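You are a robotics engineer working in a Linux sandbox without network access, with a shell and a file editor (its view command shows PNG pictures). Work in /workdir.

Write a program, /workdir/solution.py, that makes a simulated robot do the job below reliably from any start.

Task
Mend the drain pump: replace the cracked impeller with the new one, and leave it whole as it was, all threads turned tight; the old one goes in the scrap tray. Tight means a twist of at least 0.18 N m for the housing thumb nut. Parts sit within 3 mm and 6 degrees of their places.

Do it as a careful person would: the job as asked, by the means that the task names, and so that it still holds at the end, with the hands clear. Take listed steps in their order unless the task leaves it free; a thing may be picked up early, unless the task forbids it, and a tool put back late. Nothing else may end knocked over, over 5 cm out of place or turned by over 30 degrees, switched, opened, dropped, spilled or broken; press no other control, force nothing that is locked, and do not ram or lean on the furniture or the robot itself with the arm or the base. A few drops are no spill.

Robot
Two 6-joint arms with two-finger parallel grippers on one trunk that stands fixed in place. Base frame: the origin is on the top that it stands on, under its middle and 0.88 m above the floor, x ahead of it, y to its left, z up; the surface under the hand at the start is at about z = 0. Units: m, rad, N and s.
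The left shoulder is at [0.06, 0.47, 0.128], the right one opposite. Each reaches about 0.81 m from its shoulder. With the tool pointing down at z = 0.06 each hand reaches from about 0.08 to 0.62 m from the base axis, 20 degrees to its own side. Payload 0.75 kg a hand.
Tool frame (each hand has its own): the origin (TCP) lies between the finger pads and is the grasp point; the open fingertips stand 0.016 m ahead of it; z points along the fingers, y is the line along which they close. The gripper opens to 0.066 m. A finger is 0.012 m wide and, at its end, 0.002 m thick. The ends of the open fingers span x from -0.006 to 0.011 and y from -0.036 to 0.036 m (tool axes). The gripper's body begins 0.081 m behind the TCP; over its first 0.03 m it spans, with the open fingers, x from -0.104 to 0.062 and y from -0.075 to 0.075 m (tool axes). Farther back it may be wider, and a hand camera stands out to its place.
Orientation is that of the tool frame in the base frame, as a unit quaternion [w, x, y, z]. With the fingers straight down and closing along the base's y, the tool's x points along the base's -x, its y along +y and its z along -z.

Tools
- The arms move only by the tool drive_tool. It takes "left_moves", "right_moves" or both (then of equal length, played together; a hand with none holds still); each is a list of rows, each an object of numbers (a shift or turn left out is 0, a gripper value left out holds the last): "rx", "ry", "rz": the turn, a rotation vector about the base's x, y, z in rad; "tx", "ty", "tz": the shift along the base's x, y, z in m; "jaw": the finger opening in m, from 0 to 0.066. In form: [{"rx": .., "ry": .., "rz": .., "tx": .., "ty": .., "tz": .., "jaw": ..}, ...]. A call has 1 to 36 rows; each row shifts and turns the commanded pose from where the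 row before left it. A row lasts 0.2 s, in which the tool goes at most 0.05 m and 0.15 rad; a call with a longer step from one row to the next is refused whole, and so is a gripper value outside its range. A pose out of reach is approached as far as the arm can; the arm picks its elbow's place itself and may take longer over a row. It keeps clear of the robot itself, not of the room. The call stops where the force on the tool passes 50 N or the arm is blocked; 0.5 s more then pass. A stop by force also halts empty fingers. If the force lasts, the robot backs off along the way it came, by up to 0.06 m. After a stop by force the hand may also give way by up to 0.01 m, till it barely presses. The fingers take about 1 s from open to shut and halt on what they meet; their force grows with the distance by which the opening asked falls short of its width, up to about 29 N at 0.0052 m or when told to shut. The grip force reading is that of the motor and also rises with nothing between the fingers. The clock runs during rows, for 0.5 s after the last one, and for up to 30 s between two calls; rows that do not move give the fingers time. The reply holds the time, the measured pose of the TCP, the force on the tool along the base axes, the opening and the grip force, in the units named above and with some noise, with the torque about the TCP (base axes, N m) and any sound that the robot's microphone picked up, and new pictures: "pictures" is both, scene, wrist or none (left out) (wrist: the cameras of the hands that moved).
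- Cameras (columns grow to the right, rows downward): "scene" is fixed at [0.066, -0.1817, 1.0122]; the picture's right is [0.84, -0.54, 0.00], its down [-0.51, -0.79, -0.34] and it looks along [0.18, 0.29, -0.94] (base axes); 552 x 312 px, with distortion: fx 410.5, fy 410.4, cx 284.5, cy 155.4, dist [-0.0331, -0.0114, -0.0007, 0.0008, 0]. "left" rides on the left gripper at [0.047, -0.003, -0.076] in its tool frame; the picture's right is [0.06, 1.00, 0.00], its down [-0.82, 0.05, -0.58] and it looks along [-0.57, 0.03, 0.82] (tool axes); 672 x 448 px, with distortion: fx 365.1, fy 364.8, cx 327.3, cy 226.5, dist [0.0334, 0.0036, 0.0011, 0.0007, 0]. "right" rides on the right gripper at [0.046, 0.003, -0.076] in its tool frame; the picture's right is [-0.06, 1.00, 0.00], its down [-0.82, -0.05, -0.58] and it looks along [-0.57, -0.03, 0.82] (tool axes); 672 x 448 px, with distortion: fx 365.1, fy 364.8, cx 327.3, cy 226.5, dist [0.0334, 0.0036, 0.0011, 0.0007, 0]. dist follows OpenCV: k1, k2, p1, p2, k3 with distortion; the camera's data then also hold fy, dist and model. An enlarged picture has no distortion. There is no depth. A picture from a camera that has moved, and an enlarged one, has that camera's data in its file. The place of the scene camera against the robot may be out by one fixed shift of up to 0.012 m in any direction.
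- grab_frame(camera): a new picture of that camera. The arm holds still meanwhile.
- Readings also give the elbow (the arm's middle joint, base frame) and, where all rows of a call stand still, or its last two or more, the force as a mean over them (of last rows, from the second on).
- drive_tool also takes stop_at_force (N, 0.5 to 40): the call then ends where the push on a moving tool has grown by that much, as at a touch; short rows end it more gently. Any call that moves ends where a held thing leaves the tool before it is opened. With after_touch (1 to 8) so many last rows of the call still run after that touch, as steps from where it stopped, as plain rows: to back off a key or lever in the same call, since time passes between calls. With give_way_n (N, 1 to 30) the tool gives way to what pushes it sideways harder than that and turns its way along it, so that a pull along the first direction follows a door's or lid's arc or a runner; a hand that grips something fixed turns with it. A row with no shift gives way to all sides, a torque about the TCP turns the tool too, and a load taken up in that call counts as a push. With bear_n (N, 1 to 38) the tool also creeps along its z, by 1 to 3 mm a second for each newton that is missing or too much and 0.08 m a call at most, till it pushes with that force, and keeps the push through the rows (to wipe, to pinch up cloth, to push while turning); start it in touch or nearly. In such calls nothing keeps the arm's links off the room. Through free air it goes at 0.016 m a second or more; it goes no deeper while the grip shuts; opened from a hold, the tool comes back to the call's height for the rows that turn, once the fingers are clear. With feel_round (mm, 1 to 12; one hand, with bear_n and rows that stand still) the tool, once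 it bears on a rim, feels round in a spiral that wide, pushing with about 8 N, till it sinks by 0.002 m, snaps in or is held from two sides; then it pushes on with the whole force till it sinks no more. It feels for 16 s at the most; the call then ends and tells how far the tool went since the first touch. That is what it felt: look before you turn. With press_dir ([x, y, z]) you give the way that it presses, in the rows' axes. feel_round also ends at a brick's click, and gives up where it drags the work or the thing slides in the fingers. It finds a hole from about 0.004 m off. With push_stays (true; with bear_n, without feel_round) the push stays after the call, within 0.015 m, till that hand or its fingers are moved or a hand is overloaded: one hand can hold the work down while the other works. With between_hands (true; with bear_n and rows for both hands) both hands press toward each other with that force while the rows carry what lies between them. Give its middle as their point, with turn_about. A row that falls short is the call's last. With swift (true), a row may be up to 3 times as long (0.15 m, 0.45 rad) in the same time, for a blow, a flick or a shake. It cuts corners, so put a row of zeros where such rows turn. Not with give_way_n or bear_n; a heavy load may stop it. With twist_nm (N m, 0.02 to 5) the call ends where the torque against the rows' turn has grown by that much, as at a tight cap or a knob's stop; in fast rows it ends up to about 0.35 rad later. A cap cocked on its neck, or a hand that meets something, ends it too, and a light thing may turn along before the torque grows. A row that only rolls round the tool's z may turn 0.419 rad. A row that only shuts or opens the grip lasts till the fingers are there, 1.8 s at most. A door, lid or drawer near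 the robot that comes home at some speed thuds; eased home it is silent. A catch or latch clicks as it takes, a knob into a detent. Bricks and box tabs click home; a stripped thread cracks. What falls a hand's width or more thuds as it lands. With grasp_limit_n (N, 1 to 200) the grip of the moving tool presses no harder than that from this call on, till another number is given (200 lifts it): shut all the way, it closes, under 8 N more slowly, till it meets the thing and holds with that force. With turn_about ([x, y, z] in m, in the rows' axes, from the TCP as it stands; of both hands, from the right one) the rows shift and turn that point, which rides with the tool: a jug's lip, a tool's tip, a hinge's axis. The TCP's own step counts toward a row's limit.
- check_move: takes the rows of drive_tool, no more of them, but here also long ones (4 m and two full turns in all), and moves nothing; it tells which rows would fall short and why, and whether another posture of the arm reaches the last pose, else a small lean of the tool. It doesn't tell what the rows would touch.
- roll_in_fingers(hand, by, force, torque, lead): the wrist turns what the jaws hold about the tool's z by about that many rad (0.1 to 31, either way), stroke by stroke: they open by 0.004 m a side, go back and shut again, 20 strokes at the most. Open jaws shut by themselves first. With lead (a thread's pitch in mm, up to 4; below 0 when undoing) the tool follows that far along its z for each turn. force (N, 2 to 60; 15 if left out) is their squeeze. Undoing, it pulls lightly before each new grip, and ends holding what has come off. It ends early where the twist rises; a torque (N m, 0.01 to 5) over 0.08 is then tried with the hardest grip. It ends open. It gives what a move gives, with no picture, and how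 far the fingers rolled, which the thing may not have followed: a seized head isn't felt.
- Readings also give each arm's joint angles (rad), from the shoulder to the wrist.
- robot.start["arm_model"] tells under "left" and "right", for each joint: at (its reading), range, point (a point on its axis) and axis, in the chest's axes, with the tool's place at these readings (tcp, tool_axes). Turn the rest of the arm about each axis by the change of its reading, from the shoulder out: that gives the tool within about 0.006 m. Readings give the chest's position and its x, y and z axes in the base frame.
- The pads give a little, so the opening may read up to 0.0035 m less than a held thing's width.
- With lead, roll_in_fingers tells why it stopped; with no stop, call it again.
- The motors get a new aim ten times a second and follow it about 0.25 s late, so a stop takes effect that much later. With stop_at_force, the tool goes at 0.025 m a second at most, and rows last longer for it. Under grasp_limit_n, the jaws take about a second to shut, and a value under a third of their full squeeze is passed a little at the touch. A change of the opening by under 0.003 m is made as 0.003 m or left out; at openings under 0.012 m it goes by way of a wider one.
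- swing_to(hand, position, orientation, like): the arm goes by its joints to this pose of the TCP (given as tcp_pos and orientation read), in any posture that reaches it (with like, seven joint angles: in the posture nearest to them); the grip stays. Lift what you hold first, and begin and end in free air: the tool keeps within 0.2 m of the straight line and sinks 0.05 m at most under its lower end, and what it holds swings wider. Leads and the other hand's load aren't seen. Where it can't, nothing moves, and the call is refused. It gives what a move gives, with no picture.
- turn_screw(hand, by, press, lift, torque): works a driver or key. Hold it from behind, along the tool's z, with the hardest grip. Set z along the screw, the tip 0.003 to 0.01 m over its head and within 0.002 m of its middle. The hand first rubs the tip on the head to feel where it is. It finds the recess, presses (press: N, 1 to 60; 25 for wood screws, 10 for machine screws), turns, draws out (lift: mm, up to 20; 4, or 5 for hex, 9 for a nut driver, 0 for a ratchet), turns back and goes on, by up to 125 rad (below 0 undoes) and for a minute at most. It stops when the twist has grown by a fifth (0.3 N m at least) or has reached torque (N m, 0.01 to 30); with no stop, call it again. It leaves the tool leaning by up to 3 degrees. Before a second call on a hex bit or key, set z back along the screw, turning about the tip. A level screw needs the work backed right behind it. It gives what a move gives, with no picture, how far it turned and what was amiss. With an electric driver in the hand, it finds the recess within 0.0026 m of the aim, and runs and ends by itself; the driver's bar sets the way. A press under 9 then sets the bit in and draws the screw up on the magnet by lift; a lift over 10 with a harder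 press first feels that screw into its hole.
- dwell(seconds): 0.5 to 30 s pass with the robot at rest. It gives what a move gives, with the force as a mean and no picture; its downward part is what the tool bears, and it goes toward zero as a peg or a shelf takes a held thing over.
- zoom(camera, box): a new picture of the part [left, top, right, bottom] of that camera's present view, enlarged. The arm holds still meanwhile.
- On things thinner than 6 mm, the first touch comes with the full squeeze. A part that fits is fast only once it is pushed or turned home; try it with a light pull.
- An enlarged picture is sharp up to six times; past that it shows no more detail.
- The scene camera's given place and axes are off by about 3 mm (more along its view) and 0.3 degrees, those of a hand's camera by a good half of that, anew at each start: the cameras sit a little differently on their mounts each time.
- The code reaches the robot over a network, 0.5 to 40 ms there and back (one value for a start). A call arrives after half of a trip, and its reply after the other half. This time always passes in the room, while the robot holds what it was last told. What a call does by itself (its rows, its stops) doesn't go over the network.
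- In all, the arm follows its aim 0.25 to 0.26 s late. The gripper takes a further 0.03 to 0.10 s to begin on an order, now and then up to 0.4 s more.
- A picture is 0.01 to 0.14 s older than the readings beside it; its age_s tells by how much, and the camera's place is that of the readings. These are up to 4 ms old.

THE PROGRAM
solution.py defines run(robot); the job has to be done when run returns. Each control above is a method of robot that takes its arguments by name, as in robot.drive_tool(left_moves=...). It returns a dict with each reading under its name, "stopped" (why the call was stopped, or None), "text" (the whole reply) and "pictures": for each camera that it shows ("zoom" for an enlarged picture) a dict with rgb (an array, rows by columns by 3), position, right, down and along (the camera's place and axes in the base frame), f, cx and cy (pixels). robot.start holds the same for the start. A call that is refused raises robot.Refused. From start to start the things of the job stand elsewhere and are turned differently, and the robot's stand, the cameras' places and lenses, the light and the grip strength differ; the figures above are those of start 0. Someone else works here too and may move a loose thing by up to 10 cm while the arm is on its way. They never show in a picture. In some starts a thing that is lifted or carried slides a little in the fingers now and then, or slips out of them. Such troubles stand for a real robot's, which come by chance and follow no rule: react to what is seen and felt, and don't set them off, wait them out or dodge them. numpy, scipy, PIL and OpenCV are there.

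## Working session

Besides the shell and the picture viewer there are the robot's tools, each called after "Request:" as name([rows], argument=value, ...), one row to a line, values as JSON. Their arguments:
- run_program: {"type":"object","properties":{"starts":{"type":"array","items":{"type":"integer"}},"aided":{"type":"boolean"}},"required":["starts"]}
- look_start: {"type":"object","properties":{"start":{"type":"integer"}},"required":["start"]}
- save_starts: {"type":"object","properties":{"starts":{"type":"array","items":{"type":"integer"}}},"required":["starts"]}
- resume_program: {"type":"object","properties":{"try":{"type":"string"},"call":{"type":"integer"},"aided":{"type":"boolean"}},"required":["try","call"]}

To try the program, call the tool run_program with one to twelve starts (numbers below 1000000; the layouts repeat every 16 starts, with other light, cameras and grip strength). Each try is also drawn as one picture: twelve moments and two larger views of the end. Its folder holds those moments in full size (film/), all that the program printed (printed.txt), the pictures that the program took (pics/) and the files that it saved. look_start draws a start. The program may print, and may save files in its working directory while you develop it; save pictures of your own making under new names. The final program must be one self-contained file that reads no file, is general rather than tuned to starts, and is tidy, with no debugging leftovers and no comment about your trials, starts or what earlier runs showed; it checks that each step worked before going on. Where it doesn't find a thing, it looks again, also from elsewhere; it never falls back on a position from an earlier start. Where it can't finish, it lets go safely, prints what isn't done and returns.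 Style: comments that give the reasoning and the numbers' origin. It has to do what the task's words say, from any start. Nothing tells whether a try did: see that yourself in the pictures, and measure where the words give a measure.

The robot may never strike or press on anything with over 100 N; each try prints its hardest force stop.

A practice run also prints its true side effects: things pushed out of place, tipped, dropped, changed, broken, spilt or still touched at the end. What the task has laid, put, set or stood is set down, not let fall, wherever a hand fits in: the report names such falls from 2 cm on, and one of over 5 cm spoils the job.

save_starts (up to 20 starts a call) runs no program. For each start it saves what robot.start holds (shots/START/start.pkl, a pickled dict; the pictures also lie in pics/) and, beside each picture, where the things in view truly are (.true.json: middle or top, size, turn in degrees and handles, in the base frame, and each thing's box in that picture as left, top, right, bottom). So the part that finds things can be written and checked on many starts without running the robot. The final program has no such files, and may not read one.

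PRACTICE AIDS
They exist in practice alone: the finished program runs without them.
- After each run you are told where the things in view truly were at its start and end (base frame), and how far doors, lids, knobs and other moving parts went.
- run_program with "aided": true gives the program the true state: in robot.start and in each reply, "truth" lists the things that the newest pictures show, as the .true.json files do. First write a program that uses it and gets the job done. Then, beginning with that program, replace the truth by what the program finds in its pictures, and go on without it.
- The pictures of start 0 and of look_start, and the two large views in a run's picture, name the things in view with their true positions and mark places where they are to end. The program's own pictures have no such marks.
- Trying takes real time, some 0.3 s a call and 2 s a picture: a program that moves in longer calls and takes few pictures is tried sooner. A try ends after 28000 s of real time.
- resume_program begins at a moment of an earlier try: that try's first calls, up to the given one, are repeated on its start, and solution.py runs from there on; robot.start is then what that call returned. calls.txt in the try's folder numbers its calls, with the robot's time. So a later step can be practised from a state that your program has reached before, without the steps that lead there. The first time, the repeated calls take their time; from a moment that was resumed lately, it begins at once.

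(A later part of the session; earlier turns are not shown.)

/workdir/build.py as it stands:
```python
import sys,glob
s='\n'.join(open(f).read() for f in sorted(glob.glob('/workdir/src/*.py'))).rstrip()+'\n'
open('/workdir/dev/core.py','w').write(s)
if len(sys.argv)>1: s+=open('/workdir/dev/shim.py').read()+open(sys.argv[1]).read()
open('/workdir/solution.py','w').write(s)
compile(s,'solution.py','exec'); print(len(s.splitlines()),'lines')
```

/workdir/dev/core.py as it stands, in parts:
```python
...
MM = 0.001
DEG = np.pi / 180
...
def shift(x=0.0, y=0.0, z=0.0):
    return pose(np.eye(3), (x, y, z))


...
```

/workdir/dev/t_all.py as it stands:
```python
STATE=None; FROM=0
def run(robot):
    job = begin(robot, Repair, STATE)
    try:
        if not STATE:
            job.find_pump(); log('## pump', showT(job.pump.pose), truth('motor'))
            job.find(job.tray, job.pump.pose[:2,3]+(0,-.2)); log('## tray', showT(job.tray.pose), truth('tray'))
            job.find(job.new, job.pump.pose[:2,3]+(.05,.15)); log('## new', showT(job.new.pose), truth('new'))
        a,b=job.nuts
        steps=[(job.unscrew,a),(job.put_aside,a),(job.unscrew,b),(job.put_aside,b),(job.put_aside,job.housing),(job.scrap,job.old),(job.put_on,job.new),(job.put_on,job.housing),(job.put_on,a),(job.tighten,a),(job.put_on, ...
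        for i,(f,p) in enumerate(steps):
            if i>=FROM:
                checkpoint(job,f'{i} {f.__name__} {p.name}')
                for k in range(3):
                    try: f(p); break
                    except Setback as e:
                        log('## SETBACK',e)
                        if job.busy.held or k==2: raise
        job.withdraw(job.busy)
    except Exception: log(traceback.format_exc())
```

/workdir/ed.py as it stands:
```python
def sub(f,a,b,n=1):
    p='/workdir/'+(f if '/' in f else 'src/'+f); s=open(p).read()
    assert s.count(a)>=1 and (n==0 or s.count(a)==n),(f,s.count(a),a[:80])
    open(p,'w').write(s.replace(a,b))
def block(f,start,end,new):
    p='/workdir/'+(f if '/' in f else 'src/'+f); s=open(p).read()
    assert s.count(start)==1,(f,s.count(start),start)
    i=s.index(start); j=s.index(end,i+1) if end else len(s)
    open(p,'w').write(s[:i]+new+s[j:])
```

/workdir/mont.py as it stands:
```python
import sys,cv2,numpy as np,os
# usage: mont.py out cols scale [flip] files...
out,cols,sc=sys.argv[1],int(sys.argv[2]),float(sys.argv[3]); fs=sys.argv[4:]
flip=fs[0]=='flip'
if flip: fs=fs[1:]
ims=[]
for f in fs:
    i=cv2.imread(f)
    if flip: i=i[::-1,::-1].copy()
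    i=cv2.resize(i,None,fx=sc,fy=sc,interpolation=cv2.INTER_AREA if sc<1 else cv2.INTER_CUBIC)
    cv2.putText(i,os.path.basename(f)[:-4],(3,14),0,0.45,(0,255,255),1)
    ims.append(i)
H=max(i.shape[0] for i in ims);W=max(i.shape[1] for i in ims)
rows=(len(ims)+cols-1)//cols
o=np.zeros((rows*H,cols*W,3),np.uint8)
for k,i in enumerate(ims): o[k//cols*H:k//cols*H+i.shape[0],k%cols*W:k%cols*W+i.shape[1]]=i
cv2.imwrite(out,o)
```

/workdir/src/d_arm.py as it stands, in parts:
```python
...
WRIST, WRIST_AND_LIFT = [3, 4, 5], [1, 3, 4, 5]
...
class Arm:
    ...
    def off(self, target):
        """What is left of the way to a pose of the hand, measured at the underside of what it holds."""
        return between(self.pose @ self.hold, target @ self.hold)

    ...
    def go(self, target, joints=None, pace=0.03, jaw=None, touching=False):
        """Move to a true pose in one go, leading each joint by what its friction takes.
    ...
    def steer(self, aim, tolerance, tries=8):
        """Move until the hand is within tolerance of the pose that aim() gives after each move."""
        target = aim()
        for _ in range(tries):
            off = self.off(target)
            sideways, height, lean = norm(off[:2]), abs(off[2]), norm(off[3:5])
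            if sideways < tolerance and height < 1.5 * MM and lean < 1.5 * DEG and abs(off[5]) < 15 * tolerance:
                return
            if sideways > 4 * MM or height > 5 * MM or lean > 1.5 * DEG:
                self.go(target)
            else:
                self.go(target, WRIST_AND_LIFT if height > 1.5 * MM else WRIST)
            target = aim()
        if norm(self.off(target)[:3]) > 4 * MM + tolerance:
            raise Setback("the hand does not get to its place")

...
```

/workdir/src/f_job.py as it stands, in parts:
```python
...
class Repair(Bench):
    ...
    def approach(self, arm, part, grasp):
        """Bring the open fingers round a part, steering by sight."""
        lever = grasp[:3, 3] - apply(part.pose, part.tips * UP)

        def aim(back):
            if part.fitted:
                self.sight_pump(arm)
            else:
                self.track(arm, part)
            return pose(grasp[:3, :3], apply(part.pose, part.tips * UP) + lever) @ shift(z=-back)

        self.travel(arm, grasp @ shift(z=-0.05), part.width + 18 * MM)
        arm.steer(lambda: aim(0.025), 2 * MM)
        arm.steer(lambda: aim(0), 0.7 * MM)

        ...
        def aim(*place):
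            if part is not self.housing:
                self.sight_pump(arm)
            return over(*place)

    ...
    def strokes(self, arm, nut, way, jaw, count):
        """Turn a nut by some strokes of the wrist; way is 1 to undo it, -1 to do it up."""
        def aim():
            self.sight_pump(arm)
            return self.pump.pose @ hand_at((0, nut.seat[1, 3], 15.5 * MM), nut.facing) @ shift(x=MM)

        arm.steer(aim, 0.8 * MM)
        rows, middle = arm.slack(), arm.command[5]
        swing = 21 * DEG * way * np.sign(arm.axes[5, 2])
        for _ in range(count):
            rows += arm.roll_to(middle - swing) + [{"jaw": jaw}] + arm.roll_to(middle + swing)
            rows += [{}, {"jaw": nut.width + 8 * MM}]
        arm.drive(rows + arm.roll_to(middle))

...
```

```bash
cd /workdir; python3 - <<'E'
from ed import *
block('d_arm.py','            off = self.off(target)\n            sideways','            target = aim()\n        if norm','''            off = abs(self.off(target))
            sideways, level = norm(off[:2]), norm(off[3:5]) < 1.5 * DEG
            at_height = off[2] < max(tolerance, 1.5 * MM)
            if sideways < tolerance and at_height and level and off[5] < 15 * tolerance:
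                return
            if sideways > 4 * MM or off[2] > 5 * MM or not level:
                self.go(target)
            else:
                self.go(target, WRIST if at_height else WRIST_AND_LIFT)
''')
sub('f_job.py','''grasp @ shift(z=-0.05), part.width + 18 * MM)
        arm.steer(lambda: aim(0.025), 2 * MM)
        arm.steer(lambda: aim(0), 0.7 * MM)''','''grasp @ shift(z=-0.04), part.width + 18 * MM)
        arm.steer(lambda: aim(0.025), 3 * MM)
        arm.steer(lambda: aim(0), MM)''')
sub('f_job.py','arm.steer(aim, 0.8 * MM)','arm.steer(aim, MM)')
E
python3 build.py dev/t_all.py
```

```text
1257 lines
```

Request:
run_program(starts=[1,2,7,10], aided=true)

```text
start 1: the program ran to its end; ended at 906 s after 535 calls; force stops 0; side effects: none; picture: runs/022_start1/film.png
truly, at the start (base frame, m): pump housing middle [0.237, 0.058, 0.12], turned -92.0 degrees; new impeller middle [0.454, 0.19, 0.019], turned 131.0 degrees; housing thumb nut middle [0.26, 0.104, 0.103], turned -92.0 degrees; housing thumb nut middle [0.256, 0.01, 0.103], turned -92.0 degrees; cracked impeller middle [0.258, 0.057, 0.108], turned -92.0 degrees; drainer scrap top [0.266, -0.103, 0.011], turned -92.0 degrees; scrap tray middle [0.266, -0.103, 0.02], turned -92.0 degrees; drain pump motor middle [0.258, 0.057, 0.059], turned -92.0 degrees; sponge middle [0.473, -0.105, 0.551]; drain pump work board middle [0.341, 0.014, 0.001], turned -92.0 degrees; order card middle [0.467, 0.028, 0.536], turned 178.0 degrees; counter zero key middle [0.504, -0.201, 0.028], slid to -0.0 (shut 0.0, open 0.003); token counter switch middle [0.495, -0.236, 0.024], turned to -0.0 degrees (shut 0.0, open 40.0); drain pump leaflet middle [0.618, 0.172,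 0.128], turned -92.0 degrees; token counter weighing pan middle [0.583, -0.187, 0.08], slid to 0.0 (shut -0.002, open 0.024); folded tea towel middle [0.544, -0.265, 0.543], turned -92.0 degrees
truly, at the end (base frame, m): pump housing middle [0.238, 0.057, 0.12], turned -93.0 degrees; new impeller middle [0.258, 0.057, 0.108], turned 87.0 degrees; housing thumb nut middle [0.383, -0.233, 0.002], turned -28.0 degrees; cracked impeller middle [0.264, -0.1, 0.023], turned -122.0 degrees; drainer scrap top [0.266, -0.103, 0.011], turned -92.0 degrees; drain pump motor middle [0.258, 0.057, 0.059], turned -92.0 degrees; drain pump work board middle [0.341, 0.014, 0.001], turned -92.0 degrees; scrap tray middle [0.266, -0.103, 0.02], turned -92.0 degrees; ticket printer switch middle [0.458, -0.524, 0.073], turned to 40.0 degrees (shut 0.0, open 40.0); wash card middle [0.228, -0.532, -0.004], turned -177.0 degrees; print key middle [0.502, -0.484, 0.093], slid to -0.0 (shut 0.0, open 0.003); wash card middle [0.358, -0.528, -0.004], turned -100.0 degrees; token counter switch middle [0.495, -0.236, 0.024], turned to -0.0 degrees (shut 0.0, open 40.0); ticket printer lid middle [0.577, -0.487, 0.096], turned to -0.0 degrees (shut 0.0, open 100.0); counter zero key middle [0.504, -0.201, 0.028], slid to -0.0 (shut 0.0, open 0.003); ticket roll middle [0.578, -0.487, 0.059], turned 88.0 degrees
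truly, parts that move: counter zero key slides from 0 (shut) to 3 (open) mm: -0 at the start, -0 to -0 on the way, -0 at the end; token counter switch turns from 0 (shut) to 40 (open) degrees: -0 at the start, -0 to -0 on the way, -0 at the end; token counter weighing pan slides from -2 (shut) to 24 (open) mm: 0 at the start, 0 to 0 on the way, 0 at the end; ticket printer switch turns from 0 (shut) to 40 (open) degrees: 40 at the start, 40 to 40 on the way, 40 at the end; print key slides from 0 (shut) to 3 (open) mm: -0 at the start, -0 to -0 on the way, -0 at the end; ticket printer lid turns from 0 (shut) to 100 (open) degrees: -0 at the start, -0 to -0 on the way, -0 at the end

start 2: the program ran to its end; ended at 826 s after 443 calls; force stops 0; side effects: drainer housing is still touched; picture: runs/022_start2/film.png
truly, at the start (base frame, m): pump housing middle [0.21, 0.079, 0.119], turned -90.0 degrees; new impeller middle [0.327, 0.081, 0.018], turned -90.0 degrees; housing thumb nut middle [0.231, 0.126, 0.102], turned -90.0 degrees; housing thumb nut middle [0.23, 0.032, 0.102], turned -90.0 degrees; cracked impeller middle [0.23, 0.079, 0.107], turned -90.0 degrees; drainer scrap top [0.244, -0.081, 0.01], turned -90.0 degrees; scrap tray middle [0.244, -0.081, 0.019], turned -90.0 degrees; drain pump motor middle [0.23, 0.079, 0.058], turned -90.0 degrees; sponge middle [0.448, -0.05, 0.55]; order card middle [0.44, 0.057, 0.536], turned 180.0 degrees; drain pump work board middle [0.315, 0.038, 0.0], turned -90.0 degrees; counter zero key middle [0.485, -0.171, 0.027], slid to -0.0 (shut 0.0, open 0.003); token counter switch middle [0.478, -0.206, 0.023], turned to -0.0 degrees (shut 0.0, open 40.0); drain pump leaflet middle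 [0.586, 0.206, 0.127], turned -90.0 degrees; token counter weighing pan middle [0.564, -0.153, 0.079], slid to 0.0 (shut -0.002, open 0.024); ink pad middle [0.599, -0.069, 0.542], turned -90.0 degrees
truly, at the end (base frame, m): pump housing middle [0.228, 0.08, 0.143], turned -92.0 degrees; new impeller middle [0.23, 0.079, 0.107], turned -31.0 degrees; housing thumb nut middle [0.313, -0.259, 0.001], turned 120.0 degrees; cracked impeller middle [0.243, -0.084, 0.022], turned -81.0 degrees; drainer scrap top [0.244, -0.082, 0.01], turned -90.0 degrees; drain pump motor middle [0.23, 0.079, 0.058], turned -90.0 degrees; drain pump work board middle [0.315, 0.038, 0.0], turned -90.0 degrees; scrap tray middle [0.244, -0.082, 0.019], turned -90.0 degrees; ticket printer switch middle [0.451, -0.495, 0.072], turned to 40.0 degrees (shut 0.0, open 40.0); print key middle [0.494, -0.453, 0.093], slid to -0.0 (shut 0.0, open 0.003); wash card middle [0.221, -0.511, -0.005], turned -175.0 degrees; wash card middle [0.351, -0.502, -0.005], turned -98.0 degrees; ticket printer lid middle [0.569, -0.454, 0.095], turned to -0.0 degrees (shut 0.0, open 100.0); token counter switch middle [0.478, -0.206, 0.023], turned to -0.0 degrees (shut 0.0, open 40.0); ticket roll middle [0.57, -0.454, 0.058], turned 90.0 degrees; drain pump leaflet middle [0.586, 0.206, 0.127], turned -90.0 degrees
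truly, parts that move: counter zero key slides from 0 (shut) to 3 (open) mm: -0 at the start, -0 to -0 on the way, -0 at the end; token counter switch turns from 0 (shut) to 40 (open) degrees: -0 at the start, -0 to -0 on the way, -0 at the end; token counter weighing pan slides from -2 (shut) to 24 (open) mm: 0 at the start, 0 to 0 on the way, 0 at the end; ticket printer switch turns from 0 (shut) to 40 (open) degrees: 40 at the start, 40 to 40 on the way, 40 at the end; print key slides from 0 (shut) to 3 (open) mm: -0 at the start, -0 to -0 on the way, -0 at the end; ticket printer lid turns from 0 (shut) to 100 (open) degrees: -0 at the start, -0 to -0 on the way, -0 at the end; sealer time dial turns from 0 (shut) to 180 (open) degrees: 120 at the start, 120 to 120 on the way, 120 at the end

start 7: the program ran to its end; ended at 808 s after 444 calls; force stops 0; side effects: drainer housing is still touched; picture: runs/022_start7/film.png
truly, at the start (base frame, m): pump housing middle [0.258, 0.001, 0.125], turned -89.0 degrees; new impeller middle [0.462, 0.13, 0.023], turned 72.0 degrees; housing thumb nut middle [0.277, 0.049, 0.108], turned -89.0 degrees; housing thumb nut middle [0.279, -0.045, 0.108], turned -89.0 degrees; cracked impeller middle [0.278, 0.002, 0.113], turned -89.0 degrees; drainer scrap top [0.297, -0.158, 0.016], turned -89.0 degrees; drain pump motor middle [0.278, 0.002, 0.064], turned -89.0 degrees; scrap tray middle [0.297, -0.158, 0.024], turned -89.0 degrees; drain pump work board middle [0.364, -0.036, 0.006], turned -89.0 degrees; order card middle [0.488, -0.014, 0.541], turned -179.0 degrees; counter zero key middle [0.54, -0.24, 0.033], slid to -0.0 (shut 0.0, open 0.003); token counter switch middle [0.534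, -0.276, 0.029], turned to -0.0 degrees (shut 0.0, open 40.0); bag of socks middle [0.593, 0.164, 0.548]; drain pump leaflet middle [0.63, 0.14, 0.133], turned -89.0 degrees; token counter weighing pan middle [0.618, -0.221, 0.085], slid to 0.0 (shut -0.002, open 0.024)
truly, at the end (base frame, m): pump housing middle [0.273, 0.005, 0.148], turned -91.0 degrees; new impeller middle [0.278, 0.002, 0.113], turned 32.0 degrees; housing thumb nut middle [0.3, -0.289, 0.007], turned 142.0 degrees; cracked impeller middle [0.296, -0.155, 0.027], turned -119.0 degrees; drainer scrap top [0.297, -0.158, 0.016], turned -89.0 degrees; drain pump motor middle [0.278, 0.002, 0.064], turned -89.0 degrees; drain pump work board middle [0.364, -0.036, 0.006], turned -89.0 degrees; scrap tray middle [0.297, -0.158, 0.024], turned -89.0 degrees; wash card middle [0.287, -0.588, 0.001], turned -174.0 degrees; wash card middle [0.417, -0.575, 0.001], turned -97.0 degrees; ticket printer switch middle [0.516, -0.565, 0.078], turned to 40.0 degrees (shut 0.0, open 40.0); print key middle [0.557, -0.522, 0.098], slid to -0.0 (shut 0.0, open 0.003); token counter switch middle [0.534, -0.276, 0.029], turned to -0.0 degrees (shut 0.0, open 40.0); drain pump leaflet middle [0.63, 0.14, 0.133], turned -89.0 degrees; counter zero key middle [0.54, -0.24, 0.033], slid to -0.0 (shut 0.0, open 0.003); token counter weighing pan middle [0.618, -0.221, 0.085], slid to 0.0 (shut -0.002, open 0.024)
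truly, parts that move: counter zero key slides from 0 (shut) to 3 (open) mm: -0 at the start, -0 to -0 on the way, -0 at the end; token counter switch turns from 0 (shut) to 40 (open) degrees: -0 at the start, -0 to -0 on the way, -0 at the end; token counter weighing pan slides from -2 (shut) to 24 (open) mm: 0 at the start, 0 to 0 on the way, 0 at the end; print key slides from 0 (shut) to 3 (open) mm: -0 at the start, -0 to -0 on the way, -0 at the end; ticket printer lid turns from 0 (shut) to 100 (open) degrees: -0 at the start, -0 to -0 on the way, -0 at the end; sealer time dial turns from 0 (shut) to 180 (open) degrees: 180 at the start, 180 to 180 on the way, 180 at the end; ticket printer switch turns from 0 (shut) to 40 (open) degrees: 40 at the start, 40 to 40 on the way, 40 at the end; sealer arm turns from 0 (shut) to 20 (open) degrees: -0 at the start, -0 to -0 on the way, -0 at the end

start 10: the program ran to its end; ended at 744 s after 371 calls; force stops 0; side effects: none; picture: runs/022_start10/film.png
truly, at the start (base frame, m): pump housing middle [0.211, 0.053, 0.122], turned -88.0 degrees; new impeller middle [0.272, 0.214, 0.017], turned -141.0 degrees; housing thumb nut middle [0.23, 0.1, 0.105], turned -88.0 degrees; housing thumb nut middle [0.233, 0.006, 0.105], turned -88.0 degrees; cracked impeller middle [0.231, 0.053, 0.11], turned -88.0 degrees; drainer scrap top [0.251, -0.106, 0.013], turned -88.0 degrees; scrap tray middle [0.251, -0.106, 0.022], turned -88.0 degrees; drain pump motor middle [0.231, 0.053, 0.061], turned -88.0 degrees; sponge middle [0.447, -0.059, 0.553]; order card middle [0.442, 0.04, 0.538], turned -178.0 degrees; drain pump work board middle [0.317, 0.016, 0.003], turned -88.0 degrees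; counter zero key middle [0.495, -0.187, 0.03], slid to -0.0 (shut 0.0, open 0.003); drain pump leaflet middle [0.588, 0.233, 0.13], turned -88.0 degrees; token counter switch middle [0.489, -0.222, 0.026], turned to -0.0 degrees (shut 0.0, open 40.0); token counter weighing pan middle [0.573, -0.166, 0.082], slid to 0.0 (shut -0.002, open 0.024); ink pad middle [0.601, -0.059, 0.545], turned -88.0 degrees
truly, at the end (base frame, m): pump housing middle [0.285, 0.395, 0.028], turned -109.0 degrees; new impeller middle [0.272, 0.214, 0.017], turned -140.0 degrees; housing thumb nut middle [0.3, 0.283, 0.004], turned -57.0 degrees; housing thumb nut middle [0.264, -0.28, 0.004], turned 157.0 degrees; cracked impeller middle [0.256, -0.11, 0.025], turned -121.0 degrees; drainer scrap top [0.251, -0.106, 0.013], turned -88.0 degrees; drain pump motor middle [0.231, 0.054, 0.061], turned -88.0 degrees; drain pump work board middle [0.317, 0.016, 0.003], turned -88.0 degrees; print key middle [0.514, -0.468, 0.095], slid to -0.0 (shut 0.0, open 0.003); wash card middle [0.244, -0.537, -0.002], turned -173.0 degrees; wash card middle [0.374, -0.523, -0.002], turned -96.0 degrees; drain pump leaflet middle [0.588, 0.233, 0.13], turned -88.0 degrees; token counter switch middle [0.489, -0.222, 0.026], turned to -0.0 degrees (shut 0.0, open 40.0); scrap tray middle [0.251, -0.106, 0.022], turned -88.0 degrees; counter zero key middle [0.495, -0.187, 0.03], slid to -0.0 (shut 0.0, open 0.003); ticket printer lid middle [0.589, -0.466, 0.098], turned to -0.0 degrees (shut 0.0, open 100.0)
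truly, parts that move: counter zero key slides from 0 (shut) to 3 (open) mm: -0 at the start, -0 to -0 on the way, -0 at the end; token counter switch turns from 0 (shut) to 40 (open) degrees: -0 at the start, -0 to -0 on the way, -0 at the end; token counter weighing pan slides from -2 (shut) to 24 (open) mm: 0 at the start, 0 to 0 on the way, 0 at the end; ticket printer lid turns from 0 (shut) to 100 (open) degrees: -0 at the start, -0 to -0 on the way, -0 at the end; sealer arm turns from 0 (shut) to 20 (open) degrees: -0 at the start, -0 to -0 on the way, -0 at the end; ticket printer switch turns from 0 (shut) to 40 (open) degrees: 40 at the start, 40 to 40 on the way, 40 at the end; sealer time dial turns from 0 (shut) to 180 (open) degrees: 180 at the start, 180 to 180 on the way, 180 at the end; print key slides from 0 (shut) to 3 (open) mm: -0 at the start, -0 to -0 on the way, -0 at the end
```

```bash
cd /workdir; for s in 1 2 7 10; do echo == $s; sed -n '/CHECKPOINT 3/,$p' runs/022_start$s/log.txt | grep -E '##|PRINT|fit v... [nhi]' | sed 's/housing thumb //g' | cut -c1-130;  tail -n 3 runs/022_start$s/log.txt; done | head -150
```

```text
== 1
[214 551] ## CHECKPOINT 3 put_aside right thumb nut
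[220 561] ## plan right thumb nut right [260.  19. 122.] yaw 88 lean 0 | [ 387. -228.   26.] yaw 38 lean 0 |
[229 572] ## grip right thumb nut 0.024
[250 600] ## lower True [ -1.7  -0.9 -18.6] [-0.2  0.2  0. ] 11.9
[254 604]   fit v115 nut 0.90 [ 386.6 -228.7   -6.5] yaw -60.5 tilt 0.4  0.0s
[254 604] ## CHECKPOINT 4 put_aside housing
[261 614] ## plan housing left [264.  62. 144.] yaw -2 lean 0 | [428. 309.  62.] yaw -22 lean 0 |
[269 623] ## grip housing 0.0309
[288 648] ## lower True [ -1.9   0.1 -19.3] [ 0.1  0.2 -0.1] 11.0
[292 651]   fit v122 housing 0.85 [427.5 308.8  -5.9] yaw -21.6 tilt 0.3  0.2s
[292 651] ## CHECKPOINT 5 scrap cracked impeller
[298 660] ## plan cracked impeller right [261.  61. 125.] yaw 88 lean 15 | [266. -97.  40.] yaw 58 lean 15 |
[309 673] ## grip cracked impeller 0.0117
[324 693] ## lower True [ -1.   -1.1 -29.7] [-0.2  0.2  0. ] 9.4
[328 696]   fit v130 imp 0.91 [266.9 -94.1   8.3] yaw -31.1 tilt 0.7  0.1s
[328 696] ## CHECKPOINT 6 put_on new impeller
[328 696] ## plan new impeller left [457. 192.  34.] yaw -38 lean 0 | [261.  60. 125.] yaw -92 lean 0 |
[334 708]   fit v131 imp 0.81 [455.9 193.9   5.4] yaw -18.2 tilt 0.2  0.1s
[336 710]   fit v132 imp 0.81 [456.  194.    5.3] yaw -18.3 tilt 0.4  0.1s
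[337 710]   fit v133 imp 0.80 [455.9 194.1   5.4] yaw -18.2 tilt 0.3  0.1s
[339 712]   fit v134 imp 0.73 [455.8 194.1   5.1] yaw -18.2 tilt 0.3  0.1s
[341 713]   fit v135 imp 0.75 [456.1 194.    5.2] yaw -18.2 tilt 0.2  0.1s
[342 714] ## grip new impeller 0.0117
[347 720]   fit v136 imp 0.61 [457.  192.2  31.6] yaw -18.3 tilt 1.4  0.1s
[347 720] ## hold new impeller [ -2.6   0.2 -31.1] yaw 20.2 tilt 0.5
[355 729]   fit v139 imp 0.66 [260.5  61.9 119.9] yaw -61.7 tilt 0.0  0.1s
[355 729] ## hold new impeller [ -2.7   0.2 -31.1] yaw 20.1 tilt 0.5
[383 752] ## lower True [-0.2 -0.7 -5.2] [-2.5 -0.5 -0.1] 4.3
[396 767]   fit v150 imp 0.76 [261.3  62.8  93.4] yaw -62.7 tilt 0.4  0.1s
[396 767] ## gap new impeller 0.58 [('new impeller', [0.258, 0.057, 0.108], 87.0, 0), ('cracked impeller', [0.264, -0.1, 0.023], -
[396 767] ## CHECKPOINT 7 put_on housing
[396 767] ## plan housing left [430. 308.  52.] yaw -22 lean 0 | [264.  62. 144.] yaw -2 lean 0 |
[400 774]   fit v151 housing 0.88 [427.  308.4  -4.9] yaw -21.6 tilt 0.8  0.2s
[402 776]   fit v152 housing 0.85 [426.7 308.7  -5.1] yaw -21.6 tilt 0.9  0.2s
[403 776]   fit v153 housing 0.85 [426.7 308.6  -5.1] yaw -21.6 tilt 0.9  0.2s
[405 778]   fit v154 housing 0.85 [426.8 309.   -5. ] yaw -21.6 tilt 0.9  0.2s
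[407 779]   fit v155 housing 0.84 [427.  309.1  -5.1] yaw -21.6 tilt 0.9  0.1s
[408 781] ## grip housing 0.0309
[413 786]   fit v156 housing 0.91 [426.  310.6  18.8] yaw -21.4 tilt 0.7  0.1s
[413 786] ## hold housing [ -3.2  -0.4 -58.4] yaw 0.3 tilt 0.5
[420 794]   fit v159 housing 0.89 [279.7  64.1 125.5] yaw -3.8 tilt 0.1  0.1s
[420 794] ## hold housing [ -3.3  -0.3 -58.3] yaw 0.3 tilt 0.5
[430 804] ## lower True [  0.3   0.5 -22.6] [-0.9  0.9 -0. ] 5.7
[432 806]   fit v160 housing 0.90 [259.8  61.8 105.3] yaw -1.9 tilt 1.2  0.1s
[432 806] ## hold housing [ -3.3  -0.4 -58.2] yaw 0.3 tilt 0.6
[449 824] ## lower True [ 0.5  0.1 -8. ] [-3.5  1.9  0.1] 5.5
[453 827] ## SETBACK the pump is not clearly seen
[453 827] ## plan housing left [264.  62. 148.] yaw -2 lean 0 | [264.  62. 144.] yaw -2 lean 0 |
[455 829]   fit v162 housing 0.82 [260.4  62.8  88.4] yaw -2.5 tilt 2.6  0.2s
[457 831]   fit v163 housing 0.85 [260.3  62.3  88.5] yaw -2.4 tilt 2.5  0.2s
[458 831]   fit v164 housing 0.85 [260.2  62.3  89.1] yaw -2.4 tilt 2.5  0.2s
[460 833]   fit v165 housing 0.84 [260.2  61.6  88.3] yaw -2.5 tilt 2.5  0.2s
[462 834]   fit v166 housing 0.84 [260.3  61.4  88.2] yaw -2.5 tilt 2.5  0.2s
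[463 836] ## grip housing 0.0313
[468 840]   fit v167 housing 0.90 [260.3  59.7 112.6] yaw -2.6 tilt 2.1  0.2s
[468 840] ## hold housing [ -2.6   2.2 -59.3] yaw -0.6 tilt 2.7
[474 846]   fit v170 housing 0.88 [280.7  63.4 131.6] yaw -2.1 tilt 0.5  0.1s
[474 846] ## hold housing [ -2.6   2.2 -59.4] yaw -0.6 tilt 2.7
[489 863] ## lower True [ 0.4 -0.1 -7.7] [-1.6 -0.2 -0.2] 4.9
[493 867] ## SETBACK the pump is not clearly seen
[493 867] ## plan housing left [264.  62. 148.] yaw -2 lean 0 | [264.  62. 144.] yaw -2 lean 0 |
[495 868]   fit v172 housing 0.81 [262.1  62.2  87.8] yaw -1.3 tilt 2.6  0.1s
[497 870]   fit v173 housing 0.82 [261.6  62.3  87.7] yaw -1.3 tilt 2.6  0.1s
[498 870]   fit v174 housing 0.85 [261.6  62.4  87.7] yaw -1.3 tilt 2.6  0.2s
[500 872]   fit v175 housing 0.81 [260.6  62.7  87.7] yaw -1.2 tilt 2.5  0.1s
[502 873]   fit v176 housing 0.84 [260.7  62.6  87.9] yaw -1.2 tilt 2.5  0.2s
[504 874]   fit v177 housing 0.82 [260.6  62.6  87.9] yaw -1.2 tilt 2.6  0.2s
[506 876]   fit v178 housing 0.83 [260.4  62.4  87.9] yaw -1.3 tilt 2.5  0.2s
[507 877] ## grip housing 0.0309
[512 883]   fit v179 housing 0.88 [260.2  61.3 112.1] yaw -1.1 tilt 2.4  0.1s
[512 883] ## hold housing [ -0.4   0.3 -57.5] yaw 0.4 tilt 2.9
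[518 888]   fit v182 housing 0.88 [281.5  57.8 124. ] yaw -2.1 tilt 0.2  0.2s
[518 888] ## hold housing [ -0.4   0.3 -57.5] yaw 0.4 tilt 2.9
[531 902] ## lower True [ 0.5 -0.7 -9.9] [-1.9 -1.1  0.1] 6.0
[535 906] ## SETBACK the pump is not clearly seen
    raise Setback("the pump is not clearly seen")
<run_path>.Setback: the pump is not clearly seen

== 2
[246 587] ## CHECKPOINT 3 put_aside right thumb nut
[252 597] ## plan right thumb nut right [233.  42. 123.] yaw 90 lean 0 | [ 317. -248.   27.] yaw 40 lean 0 |
[265 612] ## grip right thumb nut 0.0238
[281 635] ## lower True [  1.6   1.1 -18.7] [ 0.5 -0.6  0.2] 22.2
[285 639]   fit v129 nut 0.94 [ 313.4 -251.2   -5.8] yaw -51.1 tilt 0.4  0.0s
[285 639] ## CHECKPOINT 4 put_aside housing
[292 649] ## plan housing left [235.  86. 145.] yaw 0 lean 0 | [388. 324.  63.] yaw -20 lean 0 |
[300 659] ## grip housing 0.0311
[320 685] ## lower True [ -0.9  -0.1 -18.2] [0.1 0.4 0.1] 13.9
[324 688]   fit v136 housing 0.90 [385.2 324.6  -7.3] yaw -19.4 tilt 0.2  0.1s
[324 688] ## CHECKPOINT 5 scrap cracked impeller
[330 697] ## plan cracked impeller left [232.  87. 126.] yaw -90 lean 15 | [245. -72.  40.] yaw -79 lean 15 |
[344 715] ## grip cracked impeller 0.0115
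[357 734] ## lower True [ -1.4   2.2 -30.6] [ 0.6  0.4 -0.2] 9.7
[361 738]   fit v145 imp 0.89 [248.2 -77.2   6.8] yaw 10.7 tilt 1.3  0.1s
[361 738] ## CHECKPOINT 6 put_on new impeller
[361 738] ## plan new impeller left [330.  91.  34.] yaw -140 lean 15 | [232.  87. 126.] yaw -90 lean 15 |
[366 746]   fit v146 imp 0.84 [330.6  86.5   5.7] yaw 0.7 tilt 1.7  0.1s
[368 748]   fit v147 imp 0.85 [330.4  86.4   6.2] yaw 0.8 tilt 1.7  0.1s
[369 748]   fit v148 imp 0.85 [330.3  86.4   6.2] yaw 0.8 tilt 1.7  0.1s
[371 750]   fit v149 imp 0.82 [329.7  86.8   6.4] yaw 0.8 tilt 1.8  0.1s
[372 752] ## grip new impeller 0.0115
[377 757]   fit v150 imp 0.76 [329.4  85.8  29.8] yaw 0.4 tilt 2.0  0.1s
[377 757] ## hold new impeller [ -6.9   0.5 -30.9] yaw 139.3 tilt 17.3
[391 771]   fit v156 imp 0.71 [233.4  84.8 120.3] yaw 60.4 tilt 0.6  0.1s
[391 771] ## hold new impeller [ -6.9   0.5 -31. ] yaw 139.4 tilt 16.9
[413 789] ## lower True [-0.4  0.2 -6.6] [-2.6 -0.9 -0. ] 5.7
[421 797]   fit v165 imp 0.79 [232.7  86.2  94.3] yaw 60.1 tilt 0.3  0.1s
[421 797] ## gap new impeller 0.49 [('new impeller', [0.23, 0.079, 0.107], -31.0, 0), ('cracked impeller', [0.243, -0.084, 0.022],
[421 797] ## CHECKPOINT 7 put_on housing
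[421 797] ## plan housing left [388. 324.  51.] yaw -19 lean 0 | [235.  86. 145.] yaw 0 lean 0 |
[425 804]   fit v166 housing 0.92 [385.8 326.9  -4.7] yaw -19.0 tilt 1.1  0.2s
[427 806]   fit v167 housing 0.88 [385.7 326.9  -4.5] yaw -19.0 tilt 1.2  0.2s
[428 806]   fit v168 housing 0.88 [385.8 326.6  -4.3] yaw -19.0 tilt 1.2  0.2s
[430 808]   fit v169 housing 0.88 [385.2 326.7  -4.6] yaw -18.9 tilt 1.2  0.1s
[431 810] ## grip housing 0.0311
[437 818]   fit v170 housing 0.90 [384.1 326.4  24.2] yaw -18.7 tilt 0.7  0.1s
[437 818] ## hold housing [ -2.    0.9 -58.7] yaw 0.6 tilt 1.3
[443 826] ## SETBACK the pump is not clearly seen
    raise Setback("the pump is not clearly seen")
<run_path>.Setback: the pump is not clearly seen

== 7
[203 522] ## CHECKPOINT 3 put_aside right thumb nut
[209 532] ## plan right thumb nut right [283. -32. 132.] yaw 92 lean 0 | [ 307. -278.   36.] yaw 42 lean 0 |
[220 545] ## grip right thumb nut 0.0236
[239 571] ## lower True [ -0.4  -0.9 -16. ] [-0.1 -0.1  0.2] 17.1
[243 574]   fit v108 nut 0.96 [ 304.6 -280.5    0.9] yaw -49.6 tilt 0.4  0.0s
[243 574] ## CHECKPOINT 4 put_aside housing
[250 585] ## plan housing left [284.  12. 154.] yaw 2 lean 0 | [333. 379.  72.] yaw -18 lean 0 |
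[262 598] ## grip housing 0.0312
[281 625] ## lower True [  0.3   0.3 -16.5] [ 0.1 -0.2  0. ] 17.4
[285 629]   fit v117 housing 0.93 [329.6 379.4  -0.2] yaw -18.4 tilt 0.1  0.1s
[285 629] ## CHECKPOINT 5 scrap cracked impeller
[291 638] ## plan cracked impeller right [281.  15. 135.] yaw 92 lean 0 | [ 299. -143.   50.] yaw 62 lean 0 |
[302 651] ## grip cracked impeller 0.0118
[317 672] ## lower True [ -1.   -1.3 -27.8] [-0.1  0.1  0. ] 13.8
[321 675]   fit v125 imp 0.90 [ 299.2 -144.4   17. ] yaw -27.8 tilt 0.2  0.1s
[321 675] ## CHECKPOINT 6 put_on new impeller
[321 675] ## plan new impeller left [461. 141.  44.] yaw -37 lean 15 | [281.  14. 135.] yaw -88 lean 15 |
[327 687]   fit v126 imp 0.84 [464.4 138.8  10.6] yaw -16.5 tilt 0.2  0.1s
[329 689]   fit v127 imp 0.84 [464.4 138.8  10.7] yaw -16.4 tilt 0.3  0.1s
[330 689]   fit v128 imp 0.81 [464.4 138.8  10.7] yaw -16.4 tilt 0.3  0.1s
[332 691]   fit v129 imp 0.78 [464.4 138.6  10.8] yaw -16.4 tilt 0.3  0.1s
[333 692] ## grip new impeller 0.0114
[338 697]   fit v130 imp 0.68 [465.4 138.9  34.2] yaw -16.4 tilt 0.7  0.1s
[338 697] ## hold new impeller [ -7.3   0.3 -31.7] yaw 21.7 tilt 14.4
[346 707]   fit v133 imp 0.75 [280.5  12.2 128.8] yaw -58.6 tilt 1.4  0.1s
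[346 707] ## hold new impeller [ -7.3   0.2 -31.7] yaw 21.7 tilt 14.7
[372 729] ## lower True [ 0.2  0.4 -6.5] [-0.4 -0.4 -0. ] 4.8
```

```bash
cd /workdir; awk -F'[][ ]' '$2>=309 && $2<=315 || $2>=348 && $2<=396' runs/022_start1/log.txt | grep -v ' fit ' | cut -c1-120; tail -n 2 runs/022_start10/log.txt; grep -E 'pump 0' runs/022_start{1,2,7}/log.txt | awk '{print $1,$4,$6}' | awk '$3<0.7' | cut -c10-| tr '\n' ';'; python3 mont.py /tmp/m.png 3 .75 flip runs/022_start1/v{139,148,150,157,158,161}.jpg runs/022_start2/v{171,172,160}.jpg
```

```text
[309 673] ## grip cracked impeller 0.0117
[310 674]    go r  [0. 0. 6.] [0. 0. 0.] -> [-0.2 -1.1 -7.5] [-0.9  0.3 -0.2] F -3.6 w 0.0117 heard: pop
[311 676]    go r  [-0.2 -1.1 -1.5] [-0.9  0.3 -0.2] -> [-0.7 -2.1 -2.7] [-0.9  0.3 -0.2] F 0.6 w 0.0117 
[312 677]    go r  [-0.7 -2.1  3.3] [-0.9  0.3 -0.2] -> [-0.4 -1.4  0.3] [-0.5  0.2 -0.3] F -1.8 w 0.0117 
[313 678]    go r  [-0.4 -1.4  6.3] [-0.5  0.2 -0.3] -> [-1.4 -1.4  1.2] [-0.4  0.2  0. ] F -2.7 w 0.0117 
[314 680]    go r  [ 0.   0.  46.3] [0. 0. 0.] -> [-0.5 -1.7 -0.1] [-0.4  0.1 -0.1] F -4.6 w 0.0117 
[315 682]    go r  [   3.6 -162.1   -0.1] [ -0.6   0.6 -29.7] -> [ 1.1  0.7 -3.1] [-0.2  0.2 -0.2] F 0.7 w 0.0117 
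[348 722]    go l  [ 0.  0. 50.] [0. 0. 0.] -> [-0.3  1.4 -2.4] [0.5 0.4 0. ] F -3.4 w 0.0117 
[349 723]    go l  [ 0.   0.  78.7] [0. 0. 0.] -> [0.1 1.8 4.9] [-0.2 -0.6 -0.1] F -4.1 w 0.0117 
[350 726]    go l  [-196.1 -126.4    5. ] [  1.6   0.1 -43.6] -> [ 0.6  0.  -1.5] [ 0.   0.1 -0.1] F -3.2 w 0.0117 
[351 728]    go l  [  0.6   0.  -31.9] [ 0.   0.1 -0.1] -> [-0.2  1.  -1.8] [0.4 0.2 0.2] F 2.8 w 0.0117 
[352 728]    err l [0.5 2.4 1.6] [-1.4 -3.7  2.6]
[353 729]    go l  [ -0.1  -1.  -16.4] [ 1.8 -0.2 -0.3] -> [ 0.5 -0.2 -0.4] [ 0.1  0.1 -0.3] F 2.8 w 0.0117 
[354 729]    err l [0.5 1.3 1.7] [-1.3 -3.5  2.6]
[355 729] ## hold new impeller [ -2.7   0.2 -31.1] yaw 20.1 tilt 0.5
[356 729]    err l [0.5 1.2 0.9] [-1.3 -3.4  2.5]
[357 731]    go l  [ 0.6  0.7 -9.4] [-0.1  0.  -0. ] -> [0.6 0.3 1.1] [ 0.1 -0.   0.3] F 4.3 w 0.0117 
[358 731]    err l [-0.4 -0.8  0.3] [-0.6 -2.7  2.2]
[359 733]    go l [1, 3, 4, 5] [1.3 1.9 1.7] [-0.8  0.3  0.6] -> [ 0.5  0.3 -2.5] [-0.8  0.7 -0.2] F -1.1 w 0.0117 
[360 733]    err l [-0.1 -0.6  0.5] [-0.7 -2.8  2.1]
[361 734]    go l [1, 3, 4, 5] [ 0.2  0.1 -2.6] [-0.7  0.7 -0.1] -> [-0.8 -0.7 -0. ] [-1.2  0.7 -0.1] F -0.3 w 0.0117 
[362 734]    err l [-0.6 -0.7  0.7] [-0.7 -3.   2.1]
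[363 735]    go l [3, 4, 5] [-0.3 -0.5 -0.2] [-1.1  0.7 -0.1] -> [ 0.7 -0.9 -0.3] [-1.1  0.6  0.1] F -0.7 w 0.0117 
[364 735]    err l [-0.2 -0.8  0.3] [-0.7 -2.9  2.1]
[365 736]    go l [3, 4, 5] [ 0.4 -0.8 -0. ] [-1.2  0.5  0.1] -> [-0.4  1.1  0.2] [-0.7  0.6 -0.1] F 0.4 w 0.0117 
[366 736]    err l [-0.6 -0.6  0.6] [-0.7 -2.9  2.1]
[367 737]    go l [3, 4, 5] [-0.   0.9 -0. ] [-0.7  0.7 -0.1] -> [-0.2  0.4 -0.1] [-1.   0.7 -0.1] F -0.1 w 0.0117 
[368 737]    err l [-0.6 -0.6  0.5] [-0.7 -3.   2.1]
[369 738]    go l [3, 4, 5] [-0.3  0.4 -0. ] [-0.8  0.7 -0.1] -> [-0.3  0.4 -0. ] [-0.8  0.7 -0.1] F -0.9 w 0.0117 
[370 738]    err l [-0.6 -0.6  0.5] [-0.8 -3.   2.2]
[371 740]    go l [3, 4, 5] [-0.3  0.4 -0.1] [-0.8  0.7 -0.1] -> [ 0.1  0.1 -0.1] [-0.8  0.7 -0.1] F -0.3 w 0.0117 
[372 740]    err l [-0.3 -0.6  0.5] [-0.8 -2.9  2.1]
[373 741]    go l [1, 3, 4, 5] [-0.1  0.1 -3. ] [-0.9  0.7 -0.1] -> [-0.2  0.1 -1.9] [-1.   0.6 -0.1] F 2.0 w 0.0117 
[374 742]    go l [1, 3, 4, 5] [-0.2  0.1 -3. ] [-1.   0.6 -0.1] -> [ 0.2 -0.6 -0.3] [-1.5  0.3 -0.1] F 0.1 w 0.0117 
[375 743]    go l [1, 3, 4, 5] [ 0.2 -0.6 -3. ] [-1.5  0.3 -0.1] -> [ 0.2 -0.5 -0.5] [-1.6  0.2 -0. ] F -0.3 w 0.0117 
[376 744]    go l [1, 3, 4, 5] [ 0.2 -0.5 -3. ] [-1.6  0.2 -0. ] -> [ 0.1 -0.3 -2.3] [-1.7  0.1 -0. ] F 2.4 w 0.0117 
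[377 746]    go l [1, 3, 4, 5] [ 0.1 -0.3 -3. ] [-1.7  0.1 -0. ] -> [-0.1 -0.3 -2.5] [-1.7  0.  -0. ] F 3.2 w 0.0117 
[378 747]    go l [1, 3, 4, 5] [-0.1 -0.3 -5. ] [-1.7  0.  -0. ] -> [ 0.2 -0.5 -0.3] [-2.2 -0.2  0. ] F 0.3 w 0.0117 
[379 748]    go l [1, 3, 4, 5] [ 0.2 -0.5 -3. ] [-2.2 -0.2  0. ] -> [-0.1 -0.7 -2.5] [-2.2 -0.2  0. ] F 2.7 w 0.0117 
[380 749]    go l [1, 3, 4, 5] [-0.1 -0.7 -5. ] [-2.2 -0.2  0. ] -> [ 0.1 -0.7 -3.1] [-2.4 -0.5  0. ] F 3.3 w 0.0117 
[381 750]    go l [1, 3, 4, 5] [ 0.1 -0.7 -3. ] [-2.4 -0.5  0. ] -> [-0.  -0.7 -2.1] [-2.6 -0.5  0. ] F 1.2 w 0.0117 
[382 751]    go l [1, 3, 4, 5] [-0.  -0.7 -3. ] [-2.6 -0.5  0. ] -> [ 0.  -0.8 -3. ] [-2.5 -0.5  0. ] F 1.8 w 0.0117 
[383 752]    go l [1, 3, 4, 5] [ 0.  -0.8 -5. ] [-2.5 -0.5  0. ] -> [-0.2 -0.7 -4.5] [-2.5 -0.5 -0.1] F 4.3 w 0.0117 hea
[383 752] ## lower True [-0.2 -0.7 -5.2] [-2.5 -0.5 -0.1] 4.3
[384 754]    go l  [-0.2 -0.7 -9.2] [-2.5 -0.5 -0.1] -> [-0.3 -0.4 -8.4] [0.5 0.4 0.2] F 5.9 w 0.0117 
[385 755]    go l  [ -0.3  -0.4 -12.4] [0.5 0.4 0.2] -> [ -0.4  -0.4 -12.3] [0.8 0.4 0. ] F 16.7 w 0.0117 
[386 756]    go l  [ -0.4  -0.4 -16.3] [0.8 0.4 0. ] -> [ -0.5  -0.3 -16.3] [ 0.9  0.5 -0. ] F 19.0 w 0.0117 
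[387 758]    go l  [ -0.5  -0.3 -20.3] [ 0.9  0.5 -0. ] -> [ -0.6  -0.3 -20.2] [ 1.2  0.7 -0.1] F 24.8 w 0.0117 
[388 759]    go l  [ -0.6  -0.3 -24.2] [ 1.2  0.7 -0.1] -> [ -0.7  -0.1 -24. ] [ 1.4  0.8 -0.1] F 23.9 w 0.0117 
[389 760]    go l  [ -0.7  -0.1 -28. ] [ 1.4  0.8 -0.1] -> [ -1.1   0.4 -27.2] [ 1.7  0.9 -0. ] F 29.0 w 0.0119 
[390 762]    go l  [ -1.1   0.4 -31.2] [ 1.7  0.9 -0. ] -> [ -1.3   0.9 -30.4] [ 1.9  1.2 -0.1] F 29.8 w 0.0117 
[391 764]    go l  [ -1.3   0.9 -34.4] [ 1.9  1.2 -0.1] -> [ -1.3   1.  -34.3] [ 2.1  1.2 -0.1] F 38.9 w 0.0117 
[394 767]    go l  [-0.4  0.7 30. ] [0. 0. 0.] -> [ 0.6 -0.4 -0. ] [-0.4 -0.1  0.2] F -3.8 w 0.0238 
[395 767]    err l [-0.  -0.2  0.8] [-0.9 -2.7  2.2]
[396 767] ## gap new impeller 0.58 [('new impeller', [0.258, 0.057, 0.108], 87.0, 0), ('cracked impeller', [0.264, -0.1,
[396 767] ## CHECKPOINT 7 put_on housing
[396 767] ## plan housing left [430. 308.  52.] yaw -22 lean 0 | [264.  62. 144.] yaw -2 lean 0 |
<run_path>.Setback: the new impeller is not where it was

start1/log.txt:[419 v158 0.66;start1/log.txt:[453 v161 0.34;start1/log.txt:[473 v169 0.60;start1/log.txt:[493 v171 0.33;start1/log.txt:[517 v181 0.55;start1/log.txt:[535 v183 0.33;start2/log.txt:[443 v172 0.46;start7/log.txt:[403 v151 0.69;start7/log.txt:[421 v153 0.35;start7/log.txt:[444 v162 0.37;
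```

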